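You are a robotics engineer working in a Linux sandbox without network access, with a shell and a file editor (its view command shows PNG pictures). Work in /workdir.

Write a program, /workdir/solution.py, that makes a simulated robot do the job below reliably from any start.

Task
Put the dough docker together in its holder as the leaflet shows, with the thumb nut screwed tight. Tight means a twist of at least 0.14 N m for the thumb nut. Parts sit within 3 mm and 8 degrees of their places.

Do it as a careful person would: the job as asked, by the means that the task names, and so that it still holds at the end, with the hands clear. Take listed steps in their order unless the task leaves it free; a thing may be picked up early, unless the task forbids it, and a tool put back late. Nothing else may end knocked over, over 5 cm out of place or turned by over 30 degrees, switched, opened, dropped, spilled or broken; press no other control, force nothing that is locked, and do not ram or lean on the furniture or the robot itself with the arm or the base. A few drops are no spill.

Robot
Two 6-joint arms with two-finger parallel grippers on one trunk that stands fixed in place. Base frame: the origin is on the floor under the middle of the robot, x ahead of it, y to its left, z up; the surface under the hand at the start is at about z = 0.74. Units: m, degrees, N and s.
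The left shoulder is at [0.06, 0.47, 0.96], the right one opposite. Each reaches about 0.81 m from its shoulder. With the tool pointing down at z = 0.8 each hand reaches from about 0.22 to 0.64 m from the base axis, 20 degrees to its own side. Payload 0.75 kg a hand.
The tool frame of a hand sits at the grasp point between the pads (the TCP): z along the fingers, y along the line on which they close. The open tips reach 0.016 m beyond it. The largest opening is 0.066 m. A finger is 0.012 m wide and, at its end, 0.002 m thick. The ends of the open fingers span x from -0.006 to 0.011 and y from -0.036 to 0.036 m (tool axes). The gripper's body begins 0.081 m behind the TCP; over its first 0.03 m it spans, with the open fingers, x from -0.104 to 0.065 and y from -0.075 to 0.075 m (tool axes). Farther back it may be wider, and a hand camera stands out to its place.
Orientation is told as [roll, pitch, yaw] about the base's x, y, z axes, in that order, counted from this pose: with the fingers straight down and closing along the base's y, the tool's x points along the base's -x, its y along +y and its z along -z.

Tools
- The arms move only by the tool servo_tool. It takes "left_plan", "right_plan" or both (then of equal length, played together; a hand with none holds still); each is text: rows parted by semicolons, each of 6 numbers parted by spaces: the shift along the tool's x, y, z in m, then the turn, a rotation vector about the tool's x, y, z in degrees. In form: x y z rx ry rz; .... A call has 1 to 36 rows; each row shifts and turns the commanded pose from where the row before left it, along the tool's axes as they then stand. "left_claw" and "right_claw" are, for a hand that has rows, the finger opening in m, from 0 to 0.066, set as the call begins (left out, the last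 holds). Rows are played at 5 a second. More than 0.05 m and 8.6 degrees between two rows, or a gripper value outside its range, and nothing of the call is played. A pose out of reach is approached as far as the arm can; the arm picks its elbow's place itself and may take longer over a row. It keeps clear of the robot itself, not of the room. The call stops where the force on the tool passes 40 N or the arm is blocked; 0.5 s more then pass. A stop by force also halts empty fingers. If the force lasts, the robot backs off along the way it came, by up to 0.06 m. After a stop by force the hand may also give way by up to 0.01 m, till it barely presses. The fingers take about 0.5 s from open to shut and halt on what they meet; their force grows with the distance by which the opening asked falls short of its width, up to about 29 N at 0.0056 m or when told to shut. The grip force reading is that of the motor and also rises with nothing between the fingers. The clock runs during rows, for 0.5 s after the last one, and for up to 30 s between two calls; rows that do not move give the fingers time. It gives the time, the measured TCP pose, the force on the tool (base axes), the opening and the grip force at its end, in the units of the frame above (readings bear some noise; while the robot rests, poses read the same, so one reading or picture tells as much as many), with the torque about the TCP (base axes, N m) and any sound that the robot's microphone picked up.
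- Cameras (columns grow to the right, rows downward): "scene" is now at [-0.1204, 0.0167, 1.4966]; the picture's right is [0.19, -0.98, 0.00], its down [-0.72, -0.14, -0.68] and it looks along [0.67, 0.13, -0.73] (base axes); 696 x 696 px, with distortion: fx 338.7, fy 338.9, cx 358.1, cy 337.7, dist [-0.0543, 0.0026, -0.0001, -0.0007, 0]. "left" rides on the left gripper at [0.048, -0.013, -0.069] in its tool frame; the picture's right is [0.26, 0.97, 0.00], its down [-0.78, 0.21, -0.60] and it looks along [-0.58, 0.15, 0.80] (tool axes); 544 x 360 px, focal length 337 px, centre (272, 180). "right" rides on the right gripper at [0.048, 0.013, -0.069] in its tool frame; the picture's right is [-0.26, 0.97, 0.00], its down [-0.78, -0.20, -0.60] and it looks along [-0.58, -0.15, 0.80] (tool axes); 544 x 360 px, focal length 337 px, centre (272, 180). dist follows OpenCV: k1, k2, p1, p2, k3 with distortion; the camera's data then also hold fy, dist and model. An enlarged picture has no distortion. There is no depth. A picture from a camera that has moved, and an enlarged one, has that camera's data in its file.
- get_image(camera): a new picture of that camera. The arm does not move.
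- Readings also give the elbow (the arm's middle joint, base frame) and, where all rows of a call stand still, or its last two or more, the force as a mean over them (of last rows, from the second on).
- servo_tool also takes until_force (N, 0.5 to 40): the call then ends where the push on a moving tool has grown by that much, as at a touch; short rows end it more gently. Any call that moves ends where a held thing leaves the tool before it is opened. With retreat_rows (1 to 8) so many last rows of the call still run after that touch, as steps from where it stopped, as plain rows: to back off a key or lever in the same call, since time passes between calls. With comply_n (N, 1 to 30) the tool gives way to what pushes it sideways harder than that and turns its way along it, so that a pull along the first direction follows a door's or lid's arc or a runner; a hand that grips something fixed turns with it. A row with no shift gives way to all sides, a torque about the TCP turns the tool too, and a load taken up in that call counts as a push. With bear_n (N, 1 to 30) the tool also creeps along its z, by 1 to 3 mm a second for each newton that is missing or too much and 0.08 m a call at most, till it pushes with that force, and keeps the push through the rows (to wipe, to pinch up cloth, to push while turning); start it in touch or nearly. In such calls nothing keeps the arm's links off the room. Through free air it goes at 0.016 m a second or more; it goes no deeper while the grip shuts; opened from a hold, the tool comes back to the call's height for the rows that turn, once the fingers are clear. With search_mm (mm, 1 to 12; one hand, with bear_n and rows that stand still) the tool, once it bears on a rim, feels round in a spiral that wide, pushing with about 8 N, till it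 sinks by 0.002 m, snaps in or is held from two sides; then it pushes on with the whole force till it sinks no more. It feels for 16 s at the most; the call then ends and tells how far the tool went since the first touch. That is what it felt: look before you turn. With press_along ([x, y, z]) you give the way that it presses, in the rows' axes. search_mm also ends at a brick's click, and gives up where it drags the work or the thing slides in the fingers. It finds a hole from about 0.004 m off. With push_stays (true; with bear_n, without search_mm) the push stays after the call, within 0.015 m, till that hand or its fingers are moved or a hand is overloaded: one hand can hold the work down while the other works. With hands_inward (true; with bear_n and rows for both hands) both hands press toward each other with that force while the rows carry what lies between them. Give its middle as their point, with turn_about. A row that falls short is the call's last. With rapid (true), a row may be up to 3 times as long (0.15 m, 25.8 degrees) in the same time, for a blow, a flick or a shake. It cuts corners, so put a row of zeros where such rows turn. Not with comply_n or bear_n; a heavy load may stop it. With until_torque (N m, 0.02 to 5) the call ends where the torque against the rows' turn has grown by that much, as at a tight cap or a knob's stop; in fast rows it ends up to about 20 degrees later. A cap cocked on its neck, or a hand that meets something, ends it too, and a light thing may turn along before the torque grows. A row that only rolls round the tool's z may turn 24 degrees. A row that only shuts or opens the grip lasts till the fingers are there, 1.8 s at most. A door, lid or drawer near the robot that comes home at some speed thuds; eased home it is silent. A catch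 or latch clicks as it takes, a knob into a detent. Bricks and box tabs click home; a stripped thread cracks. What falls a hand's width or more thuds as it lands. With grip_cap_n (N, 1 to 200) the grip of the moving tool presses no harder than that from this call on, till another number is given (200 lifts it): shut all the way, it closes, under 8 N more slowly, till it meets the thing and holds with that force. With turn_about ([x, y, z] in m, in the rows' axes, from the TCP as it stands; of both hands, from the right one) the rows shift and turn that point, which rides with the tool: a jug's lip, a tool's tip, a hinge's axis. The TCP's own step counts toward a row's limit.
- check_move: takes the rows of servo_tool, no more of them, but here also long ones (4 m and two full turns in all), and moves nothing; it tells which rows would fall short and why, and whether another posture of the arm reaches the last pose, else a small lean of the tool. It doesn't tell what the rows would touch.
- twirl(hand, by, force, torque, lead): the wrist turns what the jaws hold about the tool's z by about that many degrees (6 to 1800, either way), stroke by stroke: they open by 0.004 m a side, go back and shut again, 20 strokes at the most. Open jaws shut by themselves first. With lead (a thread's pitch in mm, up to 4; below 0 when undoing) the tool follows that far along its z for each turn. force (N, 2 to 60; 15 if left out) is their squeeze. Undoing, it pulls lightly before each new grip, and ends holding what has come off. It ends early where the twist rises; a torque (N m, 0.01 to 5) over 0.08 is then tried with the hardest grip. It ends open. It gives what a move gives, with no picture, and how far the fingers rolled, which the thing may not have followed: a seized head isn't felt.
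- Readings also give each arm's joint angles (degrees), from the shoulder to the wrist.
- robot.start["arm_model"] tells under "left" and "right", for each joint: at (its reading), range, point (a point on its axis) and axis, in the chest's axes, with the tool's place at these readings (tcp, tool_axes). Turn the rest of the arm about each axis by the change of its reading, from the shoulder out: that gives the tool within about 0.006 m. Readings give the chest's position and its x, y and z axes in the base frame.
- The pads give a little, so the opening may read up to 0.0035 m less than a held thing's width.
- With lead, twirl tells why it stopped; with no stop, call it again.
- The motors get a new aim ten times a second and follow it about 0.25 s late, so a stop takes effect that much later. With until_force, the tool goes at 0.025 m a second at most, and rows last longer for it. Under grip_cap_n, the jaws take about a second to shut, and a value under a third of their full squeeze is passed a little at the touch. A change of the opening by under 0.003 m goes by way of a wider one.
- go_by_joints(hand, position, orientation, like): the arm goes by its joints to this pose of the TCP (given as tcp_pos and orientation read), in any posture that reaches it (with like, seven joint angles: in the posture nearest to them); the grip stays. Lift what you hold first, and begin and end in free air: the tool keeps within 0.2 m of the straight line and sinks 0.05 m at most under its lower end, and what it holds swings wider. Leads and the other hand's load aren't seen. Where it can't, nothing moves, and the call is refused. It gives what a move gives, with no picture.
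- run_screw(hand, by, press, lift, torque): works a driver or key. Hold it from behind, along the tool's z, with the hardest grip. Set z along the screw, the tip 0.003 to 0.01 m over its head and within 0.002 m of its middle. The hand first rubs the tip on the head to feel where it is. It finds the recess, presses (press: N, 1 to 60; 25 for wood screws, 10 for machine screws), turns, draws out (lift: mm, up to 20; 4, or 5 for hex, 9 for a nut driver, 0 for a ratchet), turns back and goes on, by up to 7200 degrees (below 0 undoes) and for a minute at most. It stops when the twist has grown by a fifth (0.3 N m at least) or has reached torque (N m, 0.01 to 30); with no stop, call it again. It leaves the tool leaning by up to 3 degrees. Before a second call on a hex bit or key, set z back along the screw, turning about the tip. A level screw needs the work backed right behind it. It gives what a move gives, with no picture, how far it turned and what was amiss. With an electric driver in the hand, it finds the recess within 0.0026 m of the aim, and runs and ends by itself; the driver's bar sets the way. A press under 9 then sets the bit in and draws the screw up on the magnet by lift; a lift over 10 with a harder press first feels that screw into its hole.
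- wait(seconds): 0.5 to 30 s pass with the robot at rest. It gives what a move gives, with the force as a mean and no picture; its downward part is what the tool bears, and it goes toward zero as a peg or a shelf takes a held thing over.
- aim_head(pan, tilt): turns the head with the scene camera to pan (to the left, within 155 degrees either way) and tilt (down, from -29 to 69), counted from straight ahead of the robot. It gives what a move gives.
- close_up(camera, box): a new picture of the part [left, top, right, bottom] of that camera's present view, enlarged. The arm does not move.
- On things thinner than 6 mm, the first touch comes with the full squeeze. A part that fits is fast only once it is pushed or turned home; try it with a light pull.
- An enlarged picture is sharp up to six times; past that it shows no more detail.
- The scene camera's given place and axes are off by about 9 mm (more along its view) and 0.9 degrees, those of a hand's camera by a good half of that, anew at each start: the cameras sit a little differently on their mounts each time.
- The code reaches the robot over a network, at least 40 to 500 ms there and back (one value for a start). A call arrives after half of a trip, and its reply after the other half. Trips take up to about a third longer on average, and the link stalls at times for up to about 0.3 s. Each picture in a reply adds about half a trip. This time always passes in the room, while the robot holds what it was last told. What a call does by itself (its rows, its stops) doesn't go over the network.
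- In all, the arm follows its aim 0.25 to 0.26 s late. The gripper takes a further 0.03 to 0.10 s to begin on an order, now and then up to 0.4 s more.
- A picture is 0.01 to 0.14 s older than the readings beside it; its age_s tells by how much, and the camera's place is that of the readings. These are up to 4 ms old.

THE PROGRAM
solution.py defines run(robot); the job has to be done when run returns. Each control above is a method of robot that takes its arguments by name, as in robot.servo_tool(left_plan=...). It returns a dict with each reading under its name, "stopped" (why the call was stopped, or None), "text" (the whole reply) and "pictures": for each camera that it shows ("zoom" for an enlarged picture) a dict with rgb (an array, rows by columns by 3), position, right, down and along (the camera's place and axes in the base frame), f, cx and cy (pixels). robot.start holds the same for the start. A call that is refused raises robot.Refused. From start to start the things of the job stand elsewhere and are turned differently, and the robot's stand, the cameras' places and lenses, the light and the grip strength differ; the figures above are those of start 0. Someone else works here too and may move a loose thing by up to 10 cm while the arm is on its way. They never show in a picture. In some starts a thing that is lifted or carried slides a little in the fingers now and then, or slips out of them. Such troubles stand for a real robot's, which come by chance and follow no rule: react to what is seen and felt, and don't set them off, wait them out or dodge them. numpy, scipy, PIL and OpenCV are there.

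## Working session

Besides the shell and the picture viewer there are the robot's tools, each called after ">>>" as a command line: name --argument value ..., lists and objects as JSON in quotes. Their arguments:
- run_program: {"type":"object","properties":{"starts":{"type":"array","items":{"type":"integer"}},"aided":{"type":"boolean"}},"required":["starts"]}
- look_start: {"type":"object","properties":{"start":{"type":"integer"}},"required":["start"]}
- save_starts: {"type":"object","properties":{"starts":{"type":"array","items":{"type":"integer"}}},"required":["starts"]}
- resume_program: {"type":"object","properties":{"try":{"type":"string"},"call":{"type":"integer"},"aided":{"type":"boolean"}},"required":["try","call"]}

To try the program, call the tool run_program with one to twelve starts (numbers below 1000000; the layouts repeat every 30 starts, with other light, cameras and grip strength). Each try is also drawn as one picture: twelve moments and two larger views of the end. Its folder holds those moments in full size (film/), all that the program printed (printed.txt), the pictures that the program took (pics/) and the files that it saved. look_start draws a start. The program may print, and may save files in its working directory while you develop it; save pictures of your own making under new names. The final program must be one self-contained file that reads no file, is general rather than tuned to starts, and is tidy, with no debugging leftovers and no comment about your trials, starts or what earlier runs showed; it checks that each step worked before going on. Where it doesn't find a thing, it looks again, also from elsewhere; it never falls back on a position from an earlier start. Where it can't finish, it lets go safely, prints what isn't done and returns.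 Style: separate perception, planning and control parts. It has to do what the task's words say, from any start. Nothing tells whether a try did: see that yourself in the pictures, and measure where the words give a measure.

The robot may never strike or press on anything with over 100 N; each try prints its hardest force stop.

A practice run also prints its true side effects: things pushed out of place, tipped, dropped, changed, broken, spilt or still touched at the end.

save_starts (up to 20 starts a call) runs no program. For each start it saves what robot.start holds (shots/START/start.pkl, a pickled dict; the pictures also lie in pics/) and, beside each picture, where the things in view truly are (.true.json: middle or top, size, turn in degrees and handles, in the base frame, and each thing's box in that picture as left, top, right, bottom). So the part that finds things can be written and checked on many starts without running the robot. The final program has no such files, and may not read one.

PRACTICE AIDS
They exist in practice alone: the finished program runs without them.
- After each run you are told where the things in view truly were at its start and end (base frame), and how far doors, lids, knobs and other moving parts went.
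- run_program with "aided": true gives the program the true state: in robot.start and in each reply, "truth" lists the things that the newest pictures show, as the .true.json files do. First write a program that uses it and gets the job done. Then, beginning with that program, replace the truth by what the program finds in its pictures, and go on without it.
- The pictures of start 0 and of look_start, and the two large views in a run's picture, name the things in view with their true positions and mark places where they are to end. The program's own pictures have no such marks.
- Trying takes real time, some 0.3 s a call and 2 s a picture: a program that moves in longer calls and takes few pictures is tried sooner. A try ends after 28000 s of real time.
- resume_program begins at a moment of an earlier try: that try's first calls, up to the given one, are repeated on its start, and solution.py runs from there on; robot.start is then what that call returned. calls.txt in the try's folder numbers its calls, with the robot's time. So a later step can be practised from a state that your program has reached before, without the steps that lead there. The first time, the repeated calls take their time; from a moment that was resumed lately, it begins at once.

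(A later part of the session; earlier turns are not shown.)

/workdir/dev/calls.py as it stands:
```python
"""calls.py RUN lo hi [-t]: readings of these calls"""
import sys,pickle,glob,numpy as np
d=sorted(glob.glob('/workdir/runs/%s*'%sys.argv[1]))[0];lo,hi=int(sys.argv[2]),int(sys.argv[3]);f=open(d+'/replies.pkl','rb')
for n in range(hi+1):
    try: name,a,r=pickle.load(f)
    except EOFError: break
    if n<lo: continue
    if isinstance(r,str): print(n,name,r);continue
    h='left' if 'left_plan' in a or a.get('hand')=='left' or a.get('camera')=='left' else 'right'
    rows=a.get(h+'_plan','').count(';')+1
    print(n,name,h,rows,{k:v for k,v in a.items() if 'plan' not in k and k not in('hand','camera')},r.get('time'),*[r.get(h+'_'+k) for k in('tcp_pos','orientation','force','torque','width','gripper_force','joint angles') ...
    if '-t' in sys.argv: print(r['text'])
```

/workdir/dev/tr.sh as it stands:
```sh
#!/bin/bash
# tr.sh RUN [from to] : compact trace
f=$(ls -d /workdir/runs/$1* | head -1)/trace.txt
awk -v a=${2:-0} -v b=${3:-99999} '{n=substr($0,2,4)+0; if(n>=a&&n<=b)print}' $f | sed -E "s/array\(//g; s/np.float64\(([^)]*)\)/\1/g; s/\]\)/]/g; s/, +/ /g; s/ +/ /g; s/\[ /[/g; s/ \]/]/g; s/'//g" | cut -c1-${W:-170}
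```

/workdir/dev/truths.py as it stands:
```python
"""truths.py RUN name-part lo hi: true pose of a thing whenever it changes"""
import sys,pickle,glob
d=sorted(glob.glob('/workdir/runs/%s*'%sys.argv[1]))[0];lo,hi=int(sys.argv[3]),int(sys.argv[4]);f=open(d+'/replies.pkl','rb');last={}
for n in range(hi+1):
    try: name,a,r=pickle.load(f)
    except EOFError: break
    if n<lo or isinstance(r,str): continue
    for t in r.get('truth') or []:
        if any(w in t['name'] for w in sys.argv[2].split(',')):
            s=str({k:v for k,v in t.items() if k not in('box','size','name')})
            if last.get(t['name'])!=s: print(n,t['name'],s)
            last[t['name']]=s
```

```bash
cd /workdir; W=200 dev/tr.sh 042_start97 477 527; python3 dev/truths.py 042_start97 nut,frame 477 540 | cut -c1-260
```

```text
[477 818.8] === part 13 thumb nut [349.9 -255.3 750.] right heading 305.0 tilt -30.0 station 90.0 90.0 cost 2.9
[480 825.6] tip 0.81 ([449.1 11. 928.2] [-2.3 -0.9 -6.3] [0.6 0.1]) {flanks: 0.93 face: 0.97 cone: 0.27}
[482 827.3] tip 0.81 ([449.5 11.2 928.] [0.4 0.2 -0.2] [0.7 0.1]) {flanks: 0.96 face: 0.97 cone: 0.2}
[483 827.3] fit end bush 1.0 ([-0.4 -0.3 -0.2] [1.9 0.1] -0.0) {rim: 1.0 foot: 1.0 bore: 1.0}
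[483 827.3] stack 13 0.2
[483 827.3] axle [450.1 11.2 927.9] [2. 0.2] q [59.3 57.9 30.5 -26.3 76.5 62.]
[485 830.6] tip 0.75 ([451.1 12.4 928.5] [1. 1.2 0.6] [2.4 -0.2]) {flanks: 0.93 face: 0.66 cone: 0.6}
[486 830.6] fit end bush 0.86 ([0.2 0.4 2.7] [0.7 -1.2] -0.0) {rim: 0.82 foot: 1.0}
[486 830.6] stack 13 -2.7
[486 830.6] axle [450.5 11.7 929.1] [0.9 -1.3] q [52.2 45.7 53.2 -4.4 51.1 9.1]
[488 834.1] tip 0.8 ([450.3 15.6 937.2] [-0.2 3.9 8.1] [1. -1.7]) {flanks: 1.0 face: 0.91 cone: 0.2}
[490 835.6] tip 0.81 ([449.8 15. 937.4] [-0.6 -0.5 0.1] [0.9 -2.3]) {flanks: 0.93 face: 0.97 cone: 0.27}
[491 835.6] fit end bush 0.94 ([-0.4 0.8 -0.4] [1.3 -2.5] 0.0) {rim: 0.91 foot: 1.0 bore: 1.0}
[491 835.6] stack 13 0.5
[491 835.6] axle [450.1 14.8 937.2] [1.5 -2.9] q [44.3 53.4 37.9 22.5 68.4 -50.1]
[493 842.9] fit thumb nut 0.83 ([-2.1 -7. -2.3] [0.7 2.] -22.5) {rim: 0.7 foot: 1.0}
[494 845.0] miss [0.7 0.7 0.6] F [0.3 0.1 2.2]
[495 845.0] fit thumb nut 0.68 ([2.4 -1.2 3.4] [0.5 2.4] 21.8) {rim: 0.45 foot: 1.0}
[496 846.8] miss [0.8 0.8 2.2] F [-1.4 -1.9 2.4]
[497 847.8] miss [1.5 1.1 -0.5] F [1.4 1.1 1.1]
[498 848.9] miss [0. 2. -0.4] F [-1.8 -2.1 0.9]
[500 852.2] grip thumb nut 28.5 10.3 [1.4 1.2 3.2]
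[504 861.1] true nut [0.448 0.019 0.966] 165.0 2 {}
[504 861.1] fit thumb nut 0.83 ([0.5 -0.1 1.2] [1.2 -3.2] -14.8) {rim: 0.75 foot: 0.94}
[505 862.9] miss [0.3 0.9 3.1] F [0.4 -0.1 1.0]
[506 863.9] miss [-0.2 -0.6 1.2] F [-0.5 -0.5 0.7]
[507 866.1] on tip [1.7 -0.3 0.6] [-1.8 -2.7 6.0]
[508 867.5] on tip [1.5 1. 0.3] [1.2 -0.1 12.2]
[510 869.2] true nut [0.446 0.021 0.964] 161.0 1 {}
[510 869.2] fit thumb nut 0.79 ([-0.1 0.7 0.4] [1.8 -4.6] -18.0) {rim: 0.65 foot: 0.97}
[511 870.9] miss [-0.5 -0.7 -2.4] F [-1.3 -1.5 1.2]
[512 872.4] on tip [0.8 2.3 -0.1] [4.1 3.5 11.8]
[514 874.0] true nut [0.445 0.018 0.96] 162.0 2 {}
[514 874.0] fit thumb nut 0.79 ([0.2 0.2 1.] [0.5 -4.2] -18.3) {rim: 0.63 foot: 1.0}
[515 875.4] miss [0.8 -1.5 0.9] F [-5.9 -5.5 -1.5]
[516 876.4] miss [-0.6 -0.2 -1.4] F [0.2 0.3 1.4]
[517 877.7] on tip [1. 0.6 -2.6] [5.2 3.7 11.4]
[518 880.0] turn -29.7 F [5.6 5.0 2.1] T [-0.06 0.04 0.05] w 28.2 lag [0.3 -2.6 -0.1 -0.6 -0.1 0.8]
[519 882.2] turn -42.3 F [-4.1 -4.9 1.2] T [0.09 -0.04 0.01] w 28.2 lag [0.1 0.1 -1. -0.1 0.5 0.1]
[520 883.5] turn -17.9 F [-3.8 -7.3 0.6] T [0.05 0.01 0.02] w 28.2 lag [0.2 0.3 -1.6 -0.3 0.9 0.2]
[521 885.0] heard: thud
[523 889.2] fit thumb nut 0.4 ([-3.1 -3.8 0.6] [-0.4 1.6] -14.0) {rim: 0.4 foot: 0.41}
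[524 889.2] fit thumb nut 0.49 ([-9.1 4.3 -4.3] [0.3 -4.5] 22.3) {rim: 0.71 foot: 0.18}
[525 890.9] miss [0.5 -0.4 0.1] F [-5.4 -5.3 -0.8]
[526 893.8] grip thumb nut 0.0 11.3 [0.6 0.6 1.2]
[527 895.4] TROUBLE the fingers have not got the thumb nut
477 thumb nut {'centre': [0.353, -0.249, 0.75], 'yaw': 24.0, 'tilt': 0, 'foot_top_z': [0.74, 0.76]}
477 docker frame {'centre': [0.449, -0.077, 0.842], 'yaw': -89.0, 'tilt': 1, 'foot_top_z': [0.752, 0.933]}
500 thumb nut {'centre': [0.353, -0.248, 0.75], 'yaw': 24.0, 'tilt': 0, 'foot_top_z': [0.74, 0.76]}
501 thumb nut {'centre': [0.351, -0.251, 0.772], 'yaw': 23.0, 'tilt': 0, 'foot_top_z': [0.762, 0.782]}
502 thumb nut {'centre': [0.336, -0.22, 0.8], 'yaw': 23.0, 'tilt': 1, 'foot_top_z': [0.79, 0.811]}
503 thumb nut {'centre': [0.448, 0.019, 0.966], 'yaw': 165.0, 'tilt': 2, 'foot_top_z': [0.955, 0.976]}
505 thumb nut {'centre': [0.446, 0.02, 0.95], 'yaw': 165.0, 'tilt': 2, 'foot_top_z': [0.939, 0.961]}
506 thumb nut {'centre': [0.446, 0.019, 0.948], 'yaw': 165.0, 'tilt': 2, 'foot_top_z': [0.938, 0.959]}
507 thumb nut {'centre': [0.447, 0.02, 0.941], 'yaw': 161.0, 'tilt': 1, 'foot_top_z': [0.931, 0.952]}
507 docker frame {'centre': [0.45, -0.076, 0.843], 'yaw': -89.0, 'tilt': 1, 'foot_top_z': [0.752, 0.934]}
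508 thumb nut {'centre': [0.447, 0.021, 0.941], 'yaw': 161.0, 'tilt': 1, 'foot_top_z': [0.931, 0.952]}
508 docker frame {'centre': [0.45, -0.076, 0.843], 'yaw': -89.0, 'tilt': 1, 'foot_top_z': [0.752, 0.935]}
509 thumb nut {'centre': [0.446, 0.021, 0.963], 'yaw': 161.0, 'tilt': 0, 'foot_top_z': [0.953, 0.974]}
509 docker frame {'centre': [0.45, -0.076, 0.842], 'yaw': -90.0, 'tilt': 0, 'foot_top_z': [0.752, 0.933]}
510 thumb nut {'centre': [0.446, 0.021, 0.964], 'yaw': 161.0, 'tilt': 1, 'foot_top_z': [0.953, 0.974]}
511 thumb nut {'centre': [0.446, 0.019, 0.945], 'yaw': 162.0, 'tilt': 2, 'foot_top_z': [0.934, 0.955]}
512 thumb nut {'centre': [0.447, 0.022, 0.943], 'yaw': 162.0, 'tilt': 2, 'foot_top_z': [0.932, 0.953]}
512 docker frame {'centre': [0.45, -0.074, 0.844], 'yaw': -90.0, 'tilt': 1, 'foot_top_z': [0.752, 0.936]}
513 thumb nut {'centre': [0.445, 0.018, 0.96], 'yaw': 162.0, 'tilt': 2, 'foot_top_z': [0.95, 0.971]}
513 docker frame {'centre': [0.45, -0.076, 0.842], 'yaw': -90.0, 'tilt': 0, 'foot_top_z': [0.752, 0.933]}
515 thumb nut {'centre': [0.447, 0.018, 0.949], 'yaw': 161.0, 'tilt': 2, 'foot_top_z': [0.938, 0.96]}
516 thumb nut {'centre': [0.446, 0.019, 0.946], 'yaw': 162.0, 'tilt': 2, 'foot_top_z': [0.936, 0.957]}
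517 thumb nut {'centre': [0.447, 0.019, 0.943], 'yaw': 162.0, 'tilt': 2, 'foot_top_z': [0.932, 0.953]}
517 docker frame {'centre': [0.451, -0.076, 0.843], 'yaw': -90.0, 'tilt': 1, 'foot_top_z': [0.752, 0.934]}
518 thumb nut {'centre': [0.445, 0.018, 0.943], 'yaw': 133.0, 'tilt': 2, 'foot_top_z': [0.932, 0.953]}
518 docker frame {'centre': [0.45, -0.076, 0.842], 'yaw': -90.0, 'tilt': 0, 'foot_top_z': [0.752, 0.933]}
519 thumb nut {'centre': [0.446, 0.02, 0.943], 'yaw': 90.0, 'tilt': 2, 'foot_top_z': [0.932, 0.954]}
520 thumb nut {'centre': [0.446, 0.02, 0.943], 'yaw': 72.0, 'tilt': 2, 'foot_top_z': [0.932, 0.953]}
521 thumb nut {'centre': [0.315, 0.048, 0.756], 'yaw': -79.0, 'tilt': 111, 'foot_top_z': [0.736, 0.776]}
522 thumb nut {'centre': [0.323, 0.041, 0.754], 'yaw': -96.0, 'tilt': 90, 'foot_top_z': [0.734, 0.775]}
```

```bash
cd /workdir; cat dev/replay.py | head -60; cat dev/pics.py; python3 dev/calls.py 042_start97 500 527 | cut -c1-230
```

```text
"""replay.py RUN [from to] : run the run's own solution (or --new: the present one) on the recorded replies, drawing fits."""
import sys,pickle,os,glob
args=[a for a in sys.argv[1:] if not a.startswith('--')]
run_dir=sorted(glob.glob('/workdir/runs/%s*'%args[0]))[0]
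lo,hi=(int(args[1]),int(args[2])) if len(args)>2 else (0,10**9)
src='/workdir/solution.py' if '--new' in sys.argv else run_dir+'/solution.py'
exec(compile(open(src).read(),src,'exec'))
exec(open('/workdir/dev/drawing.py').read())
class Done(BaseException): pass
class Player:
    class Refused(Exception): pass
    def __init__(s):
        s.it=replies(run_dir); s.start=next(s.it)[2]; _T['truth']=s.start.get('truth',[])
    def __getattr__(s,name):
        def call(**k):
            e=next(s.it,None); _T['n']+=1
            if e is None or _T['n']>hi: raise Done
            if e[0]!=name: print('DIVERGED at',_T['n'],name,'vs',e[0]); raise Done
            if isinstance(e[2],str): raise s.Refused(e[2])
            _T['t']=e[2].get('time',_T['t'])
            if e[2].get('truth'): _T['truth']=e[2]['truth']
            return e[2]
        return call
ims=[];SIZE=int(os.environ.get('SIZE',260));TAG=os.environ.get('TAG','')
def show(tag,view,shape,pose,hidden=None,text='',whole=False):
    if lo<=_T['n']<=hi and TAG in tag:
        crop=(view.size/2,view.size.max()) if whole or os.environ.get('WHOLE') else None
        try: im=draw(view,shape,pose,crop=crop,hidden=hidden,size=SIZE)
        except Exception as x: im=cv2.resize(view.rgb[...,::-1].copy(),(SIZE,SIZE))
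        ims.append(label(label(im,'%d %s'%(_T['n'],tag)),text,1))
_note=note
def note(*a):
    if lo<=_T['n']<=hi and '--quiet' not in sys.argv: _note(*a)
_T['out']=sys.stdout
if os.environ.get('HOOK'): exec(open(os.environ['HOOK']).read())
try: _run(Player())
except Done: pass
finally:
    if ims: sheet(ims[-int(os.environ.get('MAX',30)):],int(os.environ.get('COLS',6)))
"""pics.py RUN calls... : sheet of the pictures of these calls"""
import sys,glob,pickle,cv2,os,numpy as np
MM=.001;exec(open('/workdir/dev/drawing.py').read())
d=sorted(glob.glob('/workdir/runs/%s*'%sys.argv[1]))[0];want=[int(a) for a in sys.argv[2:]];W=int(os.environ.get('SIZE',500));ims=[]
for n,(name,a,r) in enumerate(replies(d)):
    if n>max(want): break
    if n in want and not isinstance(r,str):
        for c,p in r['pictures'].items():
            im=p['rgb'][...,::-1].copy();k=min(W/im.shape[1],W*2/3/im.shape[0]);im=cv2.resize(im,None,fx=k,fy=k,interpolation=cv2.INTER_AREA if k<1 else cv2.INTER_CUBIC)
            o=np.zeros((W*2//3+1,W,3),np.uint8);o[:im.shape[0],:im.shape[1]]=im;ims.append(label(o,'%d %s'%(n,c)))
sheet(ims,min(int(os.environ.get('COLS',3)),len(ims)))
500 servo_tool right 5 {'grip_cap_n': 12.0, 'right_claw': 0.0} 852.2 [0.3487, -0.2567, 0.7612] [-2.4, -31.4, -53.5] [1.4, 1.2, 3.2] [0.06, 0.0, 0.0] 0.0285 10.3 [52.3, 32.9, 0.0, 112.9, -37.9, 52.9, 134.6] 
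501 servo_tool right 3 {} 853.4 [0.346, -0.2584, 0.7828] [-2.5, -31.2, -53.9] [1.9, 2.7, -3.0] [0.08, -0.05, 0.05] 0.0285 10.5 [52.3, 29.2, 0.0, 113.6, -36.1, 55.3, 132.5] 
502 servo_tool right 4 {} 854.9 [0.3307, -0.2273, 0.8106] [-2.2, -31.4, -54.0] [0.0, -1.3, -2.4] [0.07, -0.08, 0.0] 0.0285 10.4 [56.9, 27.2, 0.0, 109.6, -32.3, 61.9, 131.7] 
503 servo_tool right 28 {} 861.1 [0.4515, 0.0091, 0.9819] [2.1, -32.6, 89.0] [-5.0, -4.5, -2.0] [-0.05, -0.02, 0.02] 0.0285 10.2 [43.1, 41.6, 0.0, 47.3, 25.9, 70.6, -50.9] 
504 close_up right 1 {'box': [135, 52, 391, 221]} None 
505 servo_tool right 4 {} 862.9 [0.4504, 0.0103, 0.9665] [2.0, -32.5, 88.9] [0.4, -0.1, 1.0] [-0.05, 0.02, 0.06] 0.0285 9.8 [43.3, 41.6, 0.0, 50.3, 26.1, 67.8, -51.8] 
506 servo_tool right 2 {} 863.9 [0.45, 0.009, 0.9647] [2.4, -32.0, 88.4] [-0.5, -0.5, 0.7] [0.04, -0.04, 0.01] 0.0285 10.4 [43.4, 41.7, 0.0, 50.3, 25.8, 68.1, -51.2] 
507 servo_tool right 5 {} 866.1 [0.4518, 0.009, 0.9575] [2.2, -32.7, 88.7] [-1.8, -2.7, 6.0] [0.02, -0.06, -0.05] 0.0283 10.3 [43.1, 41.7, 0.0, 51.9, 26.8, 66.3, -52.9] 
508 servo_tool right 4 {} 867.5 [0.4516, 0.0102, 0.9572] [2.1, -33.1, 88.8] [1.2, -0.1, 12.2] [0.05, 0.02, -0.06] 0.0283 10.6 [43.1, 41.7, 0.0, 52.1, 27.1, 65.8, -53.2] 
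509 servo_tool right 5 {} 869.2 [0.4501, 0.0102, 0.9793] [2.1, -31.9, 88.6] [-4.1, -5.0, -2.4] [0.06, -0.05, -0.05] 0.0283 10.7 [43.5, 41.8, 0.0, 47.2, 25.1, 70.7, -49.9] 
510 close_up right 1 {'box': [134, 56, 390, 226]} None 
511 servo_tool right 4 {} 870.9 [0.4498, 0.0084, 0.9609] [2.0, -30.0, 89.1] [-1.3, -1.5, 1.2] [0.04, 0.03, 0.0] 0.0283 10.4 [43.8, 42.8, 0.0, 48.4, 23.9, 69.9, -50.5] 
512 servo_tool right 4 {} 872.4 [0.4509, 0.0111, 0.9566] [1.3, -30.9, 89.3] [4.1, 3.5, 11.8] [-0.07, -0.04, 0.0] 0.0283 10.5 [43.8, 42.6, 0.0, 49.9, 24.4, 67.7, -51.3] 
513 servo_tool right 5 {} 874.0 [0.449, 0.0081, 0.9744] [2.0, -29.9, 89.2] [-4.9, -4.2, -1.8] [0.07, -0.05, -0.03] 0.0283 10.9 [43.8, 42.5, 0.0, 46.3, 23.4, 72.1, -49.4] 
514 close_up right 1 {'box': [135, 58, 391, 227]} None 
515 servo_tool right 2 {} 875.4 [0.451, 0.0078, 0.9633] [3.1, -28.3, 88.3] [-5.9, -5.5, -1.5] [0.07, -0.06, 0.0] 0.0283 10.9 [43.8, 44.6, 0.0, 44.0, 22.6, 73.9, -48.3] 
516 servo_tool right 2 {} 876.4 [0.4498, 0.0089, 0.961] [3.4, -28.7, 88.7] [0.2, 0.3, 1.4] [-0.11, 0.05, -0.02] 0.0283 10.8 [43.8, 44.7, 0.0, 44.5, 23.3, 73.5, -49.0] 
517 servo_tool right 3 {} 877.7 [0.4512, 0.0096, 0.9533] [2.8, -29.1, 88.8] [5.2, 3.7, 11.4] [0.02, 0.0, 0.02] 0.0282 10.5 [43.8, 44.5, 0.0, 46.3, 23.4, 71.3, -49.8] 
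518 servo_tool right 8 {} 880.0 [0.4477, 0.0081, 0.9501] [3.6, -27.1, 58.7] [5.6, 5.0, 2.1] [-0.06, 0.04, 0.05] 0.0282 10.3 [48.3, 37.5, 0.0, 59.0, 9.7, 57.8, -14.6] 
519 servo_tool right 8 {} 882.2 [0.4459, 0.011, 0.946] [2.7, -24.8, 16.8] [-4.1, -4.9, 1.2] [0.09, -0.04, 0.01] 0.0282 10.6 [55.4, 41.8, 0.0, 51.5, -14.2, 66.0, 41.4] 
520 servo_tool right 3 {} 883.5 [0.446, 0.0124, 0.9453] [1.8, -24.0, -0.7] [-3.8, -7.3, 0.6] [0.05, 0.01, 0.02] 0.0282 10.3 [57.5, 49.6, 0.0, 36.9, -19.5, 79.5, 58.9] 
521 servo_tool right 3 {'grip_cap_n': 12.0, 'right_claw': 0.046} 885.0 [0.4457, 0.0127, 0.9429] [1.4, -23.8, -0.7] [-3.0, -5.1, -0.8] [0.1, -0.03, 0.01] 0.0462 0.1 [57.5, 50.1, 0.0, 36.3, -19.6, 79.9, 58.9] 
522 servo_tool right 18 {} 889.2 [0.4514, 0.0087, 0.954] [1.5, -32.9, 93.5] [-4.7, -4.4, -1.2] [-0.03, -0.04, 0.0] 0.0462 0.1 [42.6, 43.0, 0.0, 50.3, 28.1, 68.3, -57.7] 
523 close_up right 1 {'box': [133, 55, 399, 231]} None 
524 close_up right 1 {'box': [113, 42, 418, 244]} None 
525 servo_tool right 2 {} 890.9 [0.4514, 0.0092, 0.9556] [1.4, -33.1, 93.6] [-5.4, -5.3, -0.8] [0.06, -0.05, -0.04] 0.0462 0.1 [42.6, 43.0, 0.0, 50.0, 28.2, 68.5, -57.7] 
526 servo_tool right 5 {'grip_cap_n': 16.0, 'right_claw': 0.0} 893.8 [0.4516, 0.0105, 0.9554] [1.6, -33.2, 93.3] [0.6, 0.6, 1.2] [-0.07, 0.04, 0.06] 0.0 11.3 [42.7, 43.3, 0.0, 49.6, 28.2, 68.5, -57.3] 
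527 servo_tool right 4 {'right_claw': 0.042} 895.4 [0.4506, 0.0105, 0.9553] [1.8, -32.9, 93.2] [-5.2, -5.1, -1.2] [0.03, -0.02, -0.03] 0.0416 0.1 [42.8, 43.3, 0.0, 49.5, 28.1, 68.8, -57.1] 
```

```bash
cd /workdir; cat dev/src/22_shapes.py dev/src/40_planning.py
```

```text
# ---- The outlines of the things ------------------------------------------------------

def finger_corners(opening, side):
    """Corners of one finger: the two at its end on the pad, the one at its back, and the same 50 mm up."""
    y = opening / 2 / MM
    corners = vec((6.75, y, 16), (-3.06, y, 16), (6.75, y + 2, 16),
                  (24.4, y + 4.8, -34), (-20.7, y + 4.8, -34), (17.0, y + 23.2, -34))
    return corners * vec(1, side, 1) * MM


def fingers_shape(opening):
    def shape(eye):
        edges = []
        for side in (1, -1):
            front, rear, back, _, rear_up, back_up = finger_corners(opening, side)
            edges += [line(front + 0.1 * (rear - front), front + 0.9 * (rear - front), UP - side * EY, 12, -1, side),
                      line(rear + 0.04 * (rear_up - rear), rear + 0.6 * (rear_up - rear), -side * EY, 14, -1, side),
                      line(back + 0.04 * (back_up - back), back + 0.5 * (back_up - back), EX + UP, 14, -1, side)]
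        return Outline.joined(edges)
    return shape


def bore_outline(top, eye):
    """The bore's upper edge, and its lower one as far as that shows through."""
    upper = circle(BORE_RADIUS, top - CHAMFER, 32, 0, "bore")
    lower = circle(BORE_RADIUS, CHAMFER - top, 32, 0, "exit")
    at_upper = lower.points + (eye - lower.points) * (2 * (top - CHAMFER) / (eye[2] + top - CHAMFER))
    edges = [lower.where(np.hypot(at_upper[:, 0], at_upper[:, 1]) < BORE_RADIUS - 0.5 * MM)]
    if eye[2] - top > 1.1 * np.hypot(eye[0], eye[1]):
        return Outline.joined(edges + [upper])
    return Outline.joined(edges + [facing(upper, eye, -1, 0), facing(circle(BORE_RADIUS + CHAMFER, top, 32, 0, "bore"), eye, 0.5)])


def ring_shape(kind):
    def shape(eye):
        r, top = kind.radius, kind.height / 2
        oblique = np.hypot(eye[0], eye[1]) > 2.0 * r
        edges = [circle(r - 0.1 * MM, top - 0.3 * MM, 64, 1, "rim"), bore_outline(top, eye)]
        if oblique:
            edges.append(facing(circle(r, -top + 0.4 * MM, 48, 1, "foot"), eye, 0.2))
        return Outline.joined(edges)
    return shape


def wheel_shape(eye):
    top = WHEEL.height / 2
    edges = [circle(HUB_RADIUS - 0.2 * MM, top, 72, 1, "rim"), bore_outline(top, eye)]
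    for out in radial(np.arange(12) * WHEEL.period):
        pin = Outline.joined([rod_sides(19 * MM * out, 26.5 * MM * out, 2.6 * MM, 1.7 * MM, eye, 4, 0, "pins")])
        at_top = pin.points + (eye - pin.points) * ((top - pin.points[:, 2:]) / (eye[2] - pin.points[:, 2:]))
        edges.append(pin.where(np.hypot(at_top[:, 0], at_top[:, 1]) > HUB_RADIUS + 0.5 * MM))
    return Outline.joined(edges)


def nut_shape(eye):
    """The silhouette of the fluted knob: the far half of its shoulder and the near half of its foot."""
    angles = np.arange(96) * 2 * np.pi / 96
    out = radial(angles)
    points = (NUT.radius - NUT_FLUTE * (1 - np.cos(8 * angles)) / 2)[:, None] * out
    tangents = unit(np.roll(points, -1, 0) - np.roll(points, 1, 0))
    shoulder = Outline.of(points - 0.35 * MM * out + (NUT.height / 2 - NUT_DOME) * UP, tangents, out, -1, "rim")
    foot = Outline.of(points - 0.1 * MM * out - (NUT.height / 2 - 0.3 * MM) * UP, tangents, out, -1, "foot")
    return Outline.joined([facing(shoulder, eye, -1, -0.15), facing(foot, eye, 0.3)])


def tip_shape(eye):
    """The axle's face and the cone around it; the origin lies in the face."""
    cone = circle(AXLE_RADIUS, -AXLE_CONE, 32, 0, "cone")
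    from_above = eye[2] > np.hypot(eye[0], eye[1]) * AXLE_CONE / (AXLE_RADIUS - AXLE_FACE_RADIUS)
    return Outline.joined([circle(AXLE_FACE_RADIUS, 0.0, 32, 0, "face"), cone if from_above else facing(cone, eye)])


def axle_shape(bare):
    """The tip with the flanks of the axle, of which so much is bare."""
    def shape(eye):
        ends = -(AXLE_CONE + MM) * UP, -min(bare, 0.04) * UP
        return Outline.joined([tip_shape(eye), rod_sides(*ends, AXLE_RADIUS, AXLE_RADIUS, eye, 14, 0, "flanks")])
    return shape


def box_edges(low, high, eye, spacing, group):
    """The far top edges and the near bottom edges of a dark box."""
    edges = []
    for axis, side in itertools.product((0, 1), (-1, 1)):
        outward = side * np.eye(3)[axis]
        a, b = low.copy(), high.copy()
        a[axis] = b[axis] = high[axis] if side > 0 else low[axis]
        a[2] = b[2] = low[2] if (eye - a) @ outward > 0 else high[2]
        edges.append(line(a + 0.08 * (b - a), b - 0.08 * (b - a), outward, int(norm(b - a) / spacing) + 2, -1, group))
    return Outline.joined(edges)


def holder_shape(eye):
    """The holder's plate with its screws, and the frame in it; the origin is on the table under the axle."""
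    edges = [box_edges(vec(-35, -35, 0.5) * MM, vec(196, 35, 10) * MM, eye, 5 * MM, "plate"),
             rod_sides(vec(95, 0, 111) * MM, vec(152, 0, 111) * MM, 12.5 * MM, 12.5 * MM, eye, 16, -1, "handle"),
             rod_sides(vec(0, 0, 120) * MM, vec(0, 0, 180) * MM, AXLE_RADIUS, AXLE_RADIUS, eye, 10, 0, "axle")]
    for u, v in itertools.product((-24.5, 187.5), (-27, 27)):
        screw = circle(3.3 * MM, 12.5 * MM, 10, 1, "screws")
        screw.points = screw.points + vec(u, v, 0) * MM
        edges.append(screw)
    return Outline.joined(edges)


def leaflet_shape(eye):
    """The sheet's edges; the origin lies in the middle of its foot, with x pointing away from the robot."""
    side, rise = LEAFLET_WIDTH / 2 * EY, LEAFLET_HEIGHT * rot_y(LEAFLET_LEAN)[:, 2]
    foot = 3 * MM * UP
    return Outline.joined([line(foot - 0.95 * side, foot + 0.95 * side, -rise, 40, 1, "foot"),
                           line(foot + rise - 0.95 * side, foot + rise + 0.95 * side, rise, 40, 1, "top")] +
                          [line(foot + s + 0.05 * rise, foot + s + 0.95 * rise, s, 30, 1, "sides") for s in (side, -side)])


def part_shape(kind):
    return wheel_shape if kind is WHEEL else nut_shape if kind is NUT else ring_shape(kind)


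# ======================================================================================
# Planning: clearance, grasps and paths
# ======================================================================================

def hand_spheres(opening):
    """Spheres that cover the hand, in the tool's frame: rows of x, y, z and radius. The fingers come first."""
    spheres = []
    for side, depth in itertools.product((1, -1), (1.3, 5, 10, 16, 24, 33, 44, 56, 69, 82)):
        radius = (2 + 0.33 * min(depth, 60)) / 2
        rear, front = max(-3.1 - 0.353 * depth, -25), min(6.8 + 0.353 * depth, 33)
        for x in np.linspace(rear + 0.7 * radius, front - 0.7 * radius, 4):
            spheres.append((x, side * (opening / 2 / MM + 0.095 * depth + radius), 16 - depth, radius))
    spheres += [(x, y, z, 6) for x in (-25, 1, 27) for y in np.linspace(-70, 70, 12) for z in (-80, -99)]
    spheres += [(56, -11, -84, 17), (56, 11, -84, 17), (40, 0, -108, 22), (-50, 0, -112, 25), (-90, 0, -120, 37),
                (0, 0, -125, 45), (0, 0, -165, 42), (0, 0, -200, 45)]
    return np.array(spheres) * MM


FINGER_SPHERES = 80


def load_spheres(load):
    rim = radial(np.arange(12) * 30 * DEG) * (load.kind.radius - load.kind.height / 2)
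    return np.c_[load.pose.out(rim), np.full(12, load.kind.height / 2)]


def tool_axes(heading, tilt):
    """The fingers close level; a positive tilt leans the hand so that its camera comes over what it holds."""
    return rot_z(heading) @ rot_y(tilt) @ TOOL_DOWN


def grasp_pose(kind, middle, axes):
    """The tool's pose that puts the pads on an upright part, as low as the fingertips may go.

    A leaning pad takes a ring above its lower corner, and a wheel by the hub with that corner between two pins.
    """
    sine, cosine = axes[..., 2, 0], -axes[..., 2, 2]
    aside = {WHEEL: -4.9, NUT: 0}.get(kind, -2.4) * MM * np.clip(sine / 0.2, -1, 1)
    if kind is WHEEL:
        tips = kind.height / 2 + (2.7 - 4.4 * np.minimum(np.abs(sine), 0.57)) * MM
    else:
        tips = (3.5 if kind is NUT else 1.5) * MM + 5 * MM * np.abs(sine) + aside * sine
    on_pad = FINGER_END + aside[..., None] * EX - ((kind.height / 2 - tips) / cosine)[..., None] * UP
    return Pose(middle - (axes @ on_pad[..., None])[..., 0], axes)


def touch_lead(kind, direction):
    """Where a fingertip goes, from a part's middle, to move it that way: into its bore, or else behind it."""
    return 2 * MM * UP - (kind.radius + 9 * MM) * direction if kind is NUT else (kind.height / 2 - 2 * MM) * UP


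def grasp_opening(kind):
    return kind.grip_width + (9 if kind is WHEEL else 13) * MM


@dataclass
class Grasp:
    """How to take a part or put it down: the hand comes from `back` beyond a point just above it."""
    hand: str
    heading: float
    tilt: float
    back: np.ndarray
    cost: float


@dataclass
class Station:
    """How the hand stands at the axle; with the nut it turns clockwise from there by `stroke`."""
    heading: float
    tilt: float
    stroke: float
    cost: float


@dataclass
class Drag:
    """How to move a part along the table by `shift`, with one corner of an open finger `lead` from its middle."""
    hand: str
    heading: float
    axes: np.ndarray
    corner: np.ndarray
    lead: np.ndarray
    back: np.ndarray
    cost: float
    shift: np.ndarray = None

    def pose(self, part):
        return Pose(part.pose.p + self.lead - self.axes @ self.corner, self.axes)


class Planner:
    """Plans for one arm among the solids that it is given."""

    LOW = vec(-110, -60, 18, -150, 17, -168) * DEG
    HIGH = vec(110, 80.6, 158, 150, 122, 168) * DEG
    HEADINGS = np.arange(72) * 5 * DEG
    TILTS = np.arange(-45, 41, 5) * DEG
    THREADING_TILTS = np.arange(10, 41, 5) * DEG
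    SCREWING_TILTS = np.arange(-40, 21, 5) * DEG

    def __init__(self, hand, kinematics, camera_mount):
        self.hand, self.kinematics, self.camera_mount = hand, kinematics, camera_mount
        foot = kinematics.shoulder * LEVEL
        self.body = [DECK, Solid.post(foot, 0.112, 0.92), Solid.post(foot, 0.075, 1.03)]
        self.random = np.random.default_rng(0)
        self.failures = []

    def strain(self, q):
        """How awkward a posture is: infinite beyond the limits, high near a stretched elbow or a straight wrist."""
        allowed = ((q > self.LOW) & (q < self.HIGH)).all(-1)
        room = np.minimum(q - self.LOW, self.HIGH - q) / (vec(10, 7, 30, 40, 20, 16) * DEG)
        return np.where(allowed, (np.maximum(1 - room, 0) ** 2).sum(-1) * 2, np.inf)

    def clearance(self, q, spheres, solids, tips_down=False):
        """The least room around the hand and forearm, less what the hand's true place may be off."""
        elbow, wrist, tool = self.kinematics.links(q)
        forearm = wrist[:, None] + vec(0.2, 0.4, 0.6, 0.8)[:, None] * (elbow - wrist)[:, None]
        points = np.concatenate([spheres[:, :3] @ tool.R.swapaxes(1, 2) + tool.p[:, None], forearm], 1)
        doubt = MM + 0.06 * np.minimum(np.linalg.norm(spheres[:, :3] - FINGER_END, axis=1), 0.13)
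        radii = np.r_[spheres[:, 3] + doubt, [0.05] * 4]
        room = (points[..., 2] - TABLE_Z - radii)[:, FINGER_SPHERES if tips_down else 0:].min(1)
        flat = points.reshape(-1, 3)
        columns = np.ascontiguousarray(flat.T, np.float32)
        reach = np.tile(radii + AMPLE_ROOM, len(q)).astype(np.float32)
        room = np.minimum(room, AMPLE_ROOM)
        for solid in solids + self.body:
            low, high = solid.bounds
            near = np.flatnonzero((columns[2] - reach < high[2]) & (columns[0] - reach < high[0]) & (columns[0] + reach > low[0]))
            near = near[(columns[1, near] - reach[near] < high[1]) & (columns[1, near] + reach[near] > low[1])]
            np.minimum.at(room, near // len(radii), solid.distance(flat[near]) - radii[near % len(radii)])
        return room

    def pose_costs(self, poses, spheres, solids, tips_down=False, live=None, spare=0.0):
        """The cost of each of an array of tool poses; infinite where the arm can't take it."""
        q = self.kinematics.inverse(poses)
        cost = self.strain(q)
        if live is not None:
            cost[~live] = np.inf
        valid = np.isfinite(cost)
        if valid.any():
            room = self.clearance(q[valid], spheres, solids, tips_down)
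            cost[valid] += np.where(room > 0, 5 * np.exp((spare - np.abs(room)) / (4 * MM)), np.inf)
        return cost

    def sight_costs(self, poses, part, solids, live):
        """A cost for each pose from which the hand's camera would see the part badly."""
        axes = poses.R[live]
        eye = poses.p[live] + axes @ self.camera_mount.p
        local = ((part.pose.p - eye)[:, None] @ axes @ self.camera_mount.R)[:, 0]
        outside = ((np.abs(local[:, :2]) + part.kind.radius + 6 * MM) / local[:, 2:] - FIELD_OF_VIEW).max(1)
        shares = np.linspace(0.15, 0.8, 9)
        points = eye[:, None] + shares[:, None] * (part.pose.p - eye)[:, None]
        near = [solid for solid in solids if solid.distance(part.pose.p.copy()) < 0.13] or solids
        gaps = np.min([solid.distance(points) for solid in near], 0)
        cost = np.zeros(len(live))
        cost[live] = 20 * np.maximum(outside, 0) + 3 * np.clip(1 - gaps / (shares * part.kind.radius), 0, 2).max(1) ** 2
        return cost

    def failure_costs(self, place, headings):
        """A cost for the headings that have failed at that place."""
        return sum(2.0 * (np.abs(wrap(headings - heading)) < 25 * DEG) for spot, heading in self.failures if norm(spot - place) < 25 * MM)

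    def approaches(self, near, part, spheres, solids, live):
        """For each of an array of poses, the best way back from it to a roomy place, and that way's cost."""
        backs = HOVER * unit(np.vstack([UP] + [UP + lean * radial(np.arange(0, 360, 40) * DEG) for lean in (0.45, 1.2)]))
        index = np.flatnonzero(live)
        axes = np.repeat(near.R[index], len(backs), 0)
        halfway, hover = [Pose((near.p[index, None] + share * backs).reshape(-1, 3), axes) for share in (0.4, 1)]
        costs = self.pose_costs(halfway, spheres, solids)
        costs = np.maximum(costs, self.pose_costs(hover, spheres, solids, live=np.isfinite(costs), spare=HOVER_ROOM))
        costs = (costs + self.sight_costs(hover, part, solids, np.isfinite(costs))).reshape(len(index), len(backs))
        costs += 1 - backs[:, 2] / HOVER + np.abs(near.R[index, :, 1] @ backs.T) / HOVER
        choice, cost = np.zeros(len(live), int), np.full(len(live), np.inf)
        choice[index], cost[index] = costs.argmin(1), costs.min(1) / 2
        return backs[choice], cost

    def grasp_costs(self, part, axes, solids):
        """For an array of tool axes: the poses just above the part, and the cost of taking it from each."""
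        at = grasp_pose(part.kind, part.pose.p, axes)
        near, spheres = at.shifted(near_rise(part.kind) * UP), hand_spheres(grasp_opening(part.kind))
        cost = self.pose_costs(at, spheres, solids, True)
        cost = np.maximum(cost, self.pose_costs(near, spheres, solids, True, np.isfinite(cost)))
        return near, cost + self.sight_costs(near, part, solids, np.isfinite(cost))

    def squared(self, wheel, grasp, solids):
        """The grasp, turned as far as there is room so that each fingertip comes between two of the wheel's pins."""
        headings = grasp.heading + np.arange(-24, 25, 2) * DEG
        cost = self.grasp_costs(wheel, tool_axes(headings, np.full(len(headings), grasp.tilt)), solids)[1]
        cost += (wrap(headings - wheel.pose.yaw - WHEEL.period / 2, WHEEL.period) / (4 * DEG)) ** 2 + np.abs(headings - grasp.heading)
        return replace(grasp, heading=headings[cost.argmin()]) if np.isfinite(cost.min()) else grasp

    def grasps(self, part, solids, tilts):
        """The best way to take a part at each tilt."""
        heading, tilt = [x.ravel() for x in np.meshgrid(self.HEADINGS, tilts)]
        near, cost = self.grasp_costs(part, tool_axes(heading, tilt), solids)
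        cost += self.failure_costs(part.pose.p, heading)
        runner_up = np.sort(cost.reshape(len(tilts), -1), 1)[:, 1].repeat(len(self.HEADINGS))
        spheres = hand_spheres(grasp_opening(part.kind))
        backs, extra = self.approaches(near, part, spheres, solids, np.isfinite(cost) & (cost <= runner_up))
        cost = cost + extra
        best = [min(np.flatnonzero(tilt == t), key=cost.__getitem__) for t in tilts]
        return [Grasp(self.hand, heading[i], tilt[i], backs[i], cost[i]) for i in best if np.isfinite(cost[i])]

    def reach_costs(self, kind, places, tilts):
        """For each place, the least strain with which the hand gets there, whatever may stand in its way."""
        heading, tilt = [x.ravel() for x in np.meshgrid(self.HEADINGS[::3], tilts)]
        at = grasp_pose(kind, places[:, None], tool_axes(heading, tilt))
        return self.strain(self.kinematics.inverse(Pose(at.p, np.broadcast_to(at.R, at.p.shape + (3,))))).min(1)

    def station(self, kind, tilt, tip, headings):
        """The best of the headings for putting a part over the axle, and for guiding it down or turning it."""
        def costs(turned, drop):
            at = grasp_pose(kind, tip + (kind.height / 2 - drop) * UP, tool_axes(headings - turned, np.full(len(headings), tilt)))
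            q = self.kinematics.inverse(at)
            return self.strain(q) + 0.2 * np.abs(q[:, 3])

        stations = []
        leaning = ((tilt - (0 if kind is NUT else 20 * DEG)) / ((28 if kind is NUT else 18) * DEG)) ** 2
        for stroke, extra in ((180 * DEG, 0), (135 * DEG, 0.3), (90 * DEG, 1), (70 * DEG, 4)) if kind is NUT else ((0, 0),):
            poses = [(0, -0.025)] + ([(t, 0.005) for t in np.linspace(-12 * DEG, stroke, 12)] if stroke else [(0, 0), (0, GUIDED)])
            each = np.array([costs(*pose) for pose in poses])
            cost = (each.mean(0) + each.max(0)) / 2 + extra + leaning + self.failure_costs(tip, headings)
            stations.append(Station(headings[cost.argmin()], tilt, stroke, cost.min()))
        return min(stations, key=lambda station: station.cost)

    def touches(self, part, lead, side, solids):
        """Ways to set a corner of one open finger so far from the part's middle, as drags that still lack their shift."""
        spheres, top = hand_spheres(FULL_OPENING), part.pose.p + lead
        solids = solids + [part.solid] * (part.kind is NUT)
        inward = unit(self.kinematics.shoulder - top)
        angles = self.random.uniform((-180, -62, -55), (180, 62, 55), (4000, 3)) * DEG
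        for spread in (10, 6, 3.5, 2, 1, 0):
            axes = rot_z(angles[:, 0]) @ rot_axis(angles[:, 1], 1, 2) @ rot_y(angles[:, 2]) @ TOOL_DOWN
            rises = axes[:, 2]
            corners = FINGER_END + side * (FULL_OPENING / 2 + MM) * EY - 4.9 * MM * np.sign(rises[:, :1]) * EX
            pointed = (np.abs(rises[:, 0]) > 0.2) & (side * rises[:, 1] < 0.04) & (rises[:, 2] < -0.44)
            at = Pose(top + 2 * spread * MM * inward - (axes @ corners[..., None])[..., 0], axes)
            cost = self.pose_costs(at, spheres - vec(0, 0, 0, spread * MM), solids, True, pointed, spread * MM)
            cost += self.sight_costs(at, part, solids, np.isfinite(cost)) / 2 + self.failure_costs(part.pose.p, angles[:, 0])
            if spread:
                best = angles[np.argsort(cost)[:60]]
                angles = np.vstack([best + self.random.normal(size=best.shape) * spread * DEG * (k > 0) for k in range(10)])
        near = at.shifted(touch_rise(part.kind) * UP)
        cost = np.maximum(cost, self.pose_costs(near, spheres, solids, True, np.isfinite(cost)))
        backs, extra = self.approaches(near, part, spheres, solids, np.isfinite(cost) & (cost <= np.sort(cost)[50]))
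        cost = cost + extra
        return [Drag(self.hand, angles[i, 0], axes[i], corners[i], lead, backs[i], cost[i])
                for i in np.argsort(cost)[:100] if np.isfinite(cost[i])]

    def drag(self, part, touches, shift, solids):
        """The best of the touches for drawing a part by that shift and leaving it there, or None."""
        if not touches:
            return None
        at = Pose(np.array([t.pose(part).p for t in touches]), np.array([t.axes for t in touches]))
        worst = np.zeros(len(touches))
        for offset in [shift + HOVER / 2 * UP] + list(np.linspace(shift, 0 * shift, int(norm(shift) / 0.015) + 2)):
            worst = np.maximum(worst, self.pose_costs(at.shifted(offset), hand_spheres(FULL_OPENING), solids, True, np.isfinite(worst)))
        return cheapest(replace(touch, shift=shift, cost=(touch.cost + cost) / 2) for touch, cost in zip(touches, worst))

    def guided_depth(self, seat, room, solids):
        """How far down the `room` on the axle the hand can go with a part, so that it has only a short way to fall."""
        depths = np.linspace(np.clip(GUIDED, room - GUIDED, room), min(room, 18 * MM), 16)
        poses = Pose(seat.p - depths[:, None] * UP, np.broadcast_to(seat.R, (len(depths), 3, 3)))
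        q = self.kinematics.inverse(poses)
        clear = (self.clearance(q, hand_spheres(FULL_OPENING), solids) > MM) & np.isfinite(self.strain(q))
        return depths[clear.argmax() if clear.any() else -1]

    def widest_opening(self, pose, opening, solids):
        """The full opening if there is room for it at that pose, else the given one."""
        room = self.clearance(self.kinematics.inverse(pose)[None], hand_spheres(FULL_OPENING), solids)[0]
        return FULL_OPENING if room > 2 * HOVER_ROOM else opening

    def within_reach(self, pose):
        """The pose, leant about the fingertips as little as keeps the elbow bent."""
        pivot = pose.out(FINGER_END)
        for _ in range(16):
            q = self.kinematics.inverse(pose)
            if q[2] > self.LOW[2] - 2 * DEG and q[1] < self.HIGH[1]:
                break
            pose = pose.turned(turn(0.5 * DEG * unit(np.cross(self.kinematics.shoulder - pivot, pose.axis))), pivot)
        return pose

    def lookouts(self, middle, solids):
        """Tool poses, well above all things, from which the hand's camera looks down around that point."""
        count = 2500
        places = middle * LEVEL + self.random.uniform((-0.2, -0.25, 1.0), (0.2, 0.25, 1.03), (count, 3))
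        poses = Pose(places, tool_axes(self.random.uniform(0, 360, count) * DEG, self.random.uniform(-10, 35, count) * DEG))
        costs = self.pose_costs(poses, hand_spheres(FULL_OPENING) + vec(0, 0, 0, 15 * MM), solids)
        return [Pose(poses.p[i], poses.R[i]) for i in np.flatnonzero(costs < 0.5)[:250]]

    def is_free(self, a, b, spheres, solids, room):
        count = int(np.abs((b - a) * vec(0.7, 0.7, 0.5, 0.25, 0.25, 0.13)).sum() / 0.012) + 2
        return self.clearance(np.linspace(a, b, count), spheres, solids).min() > room

    def route(self, start, goal, spheres, solids):
        """Joint waypoints of a clear way from start to goal, or None."""
        ends = self.clearance(np.array([start, goal]), spheres, solids)
        rooms = np.minimum(ends - 1.5 * MM, TRAVEL_ROOM)
        if self.is_free(start, goal, spheres, solids, TRAVEL_ROOM):
            return [start, goal]
        exits = [self.way_out(q, spheres, solids, room) for q, room in zip((start, goal), rooms)]
        if None in exits:
            return None
        middle = self.connect(exits[0][-1], exits[1][-1], spheres, solids)
        return middle and exits[0][:-1] + middle + exits[1][-2::-1]

    def way_out(self, q, spheres, solids, room):
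        """Waypoints from a narrow place to one with room to travel, climbing the clearance."""
        way = [q]
        for _ in range(14):
            here = self.clearance(way[-1][None], spheres, solids)[0]
            if here > TRAVEL_ROOM + 4 * MM:
                return way
            steps = way[-1] + self.random.normal(size=(60, 6)) * vec(1, 1, 1.5, 3, 3, 4) * DEG
            steps = steps[((steps > np.minimum(self.LOW, q)) & (steps < np.maximum(self.HIGH, q))).all(1)]
            for i in np.argsort(-self.clearance(steps, spheres, solids))[:5]:
                if self.is_free(way[-1], steps[i], spheres, solids, room):
                    way.append(steps[i])
                    break
        return None

    def connect(self, a, b, spheres, solids):
        """The shortest of some clear ways between two roomy postures, by way of raised ones."""
        def length(way):
            return np.abs(np.diff(way, axis=0) / JOINT_SPEEDS).max(1).sum()

        def raised(q, spread):
            step = self.random.normal(size=6) * vec(8, 8, 10, 10, 10, 15) * spread * DEG
            return np.clip(q + step - vec(0, 1, 0.4, 0, -0.6, 0) * self.random.uniform(3, 30) * DEG, self.LOW, self.HIGH)

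        for spread in (0.3, 1, 2):
            ways = [[a, b]] + [[a, raised(a + self.random.uniform() * (b - a), spread), b] for _ in range(25)]
            ways += [[a, raised(a, spread), raised(b, spread), b] for _ in range(40)]
            for way in sorted(ways, key=length):
                if all(self.is_free(p, q, spheres, solids, TRAVEL_ROOM) for p, q in zip(way, way[1:])):
                    return way
        return None


HOVER = 45 * MM
HOVER_ROOM = 4 * MM
GUIDED = 70 * MM
FIELD_OF_VIEW = vec(0.8, 0.53)
TRAVEL_ROOM = 18 * MM
AMPLE_ROOM = 26 * MM
JOINT_SPEEDS = vec(22, 22, 28, 40, 40, 40) * DEG


def near_rise(kind):
    """How far above the grasp the fingertips clear the part's top."""
    return kind.height + 4 * MM


def touch_rise(kind):
    """The same above the place from which a fingertip moves the part."""
    return (13 if kind is NUT else 8) * MM
```

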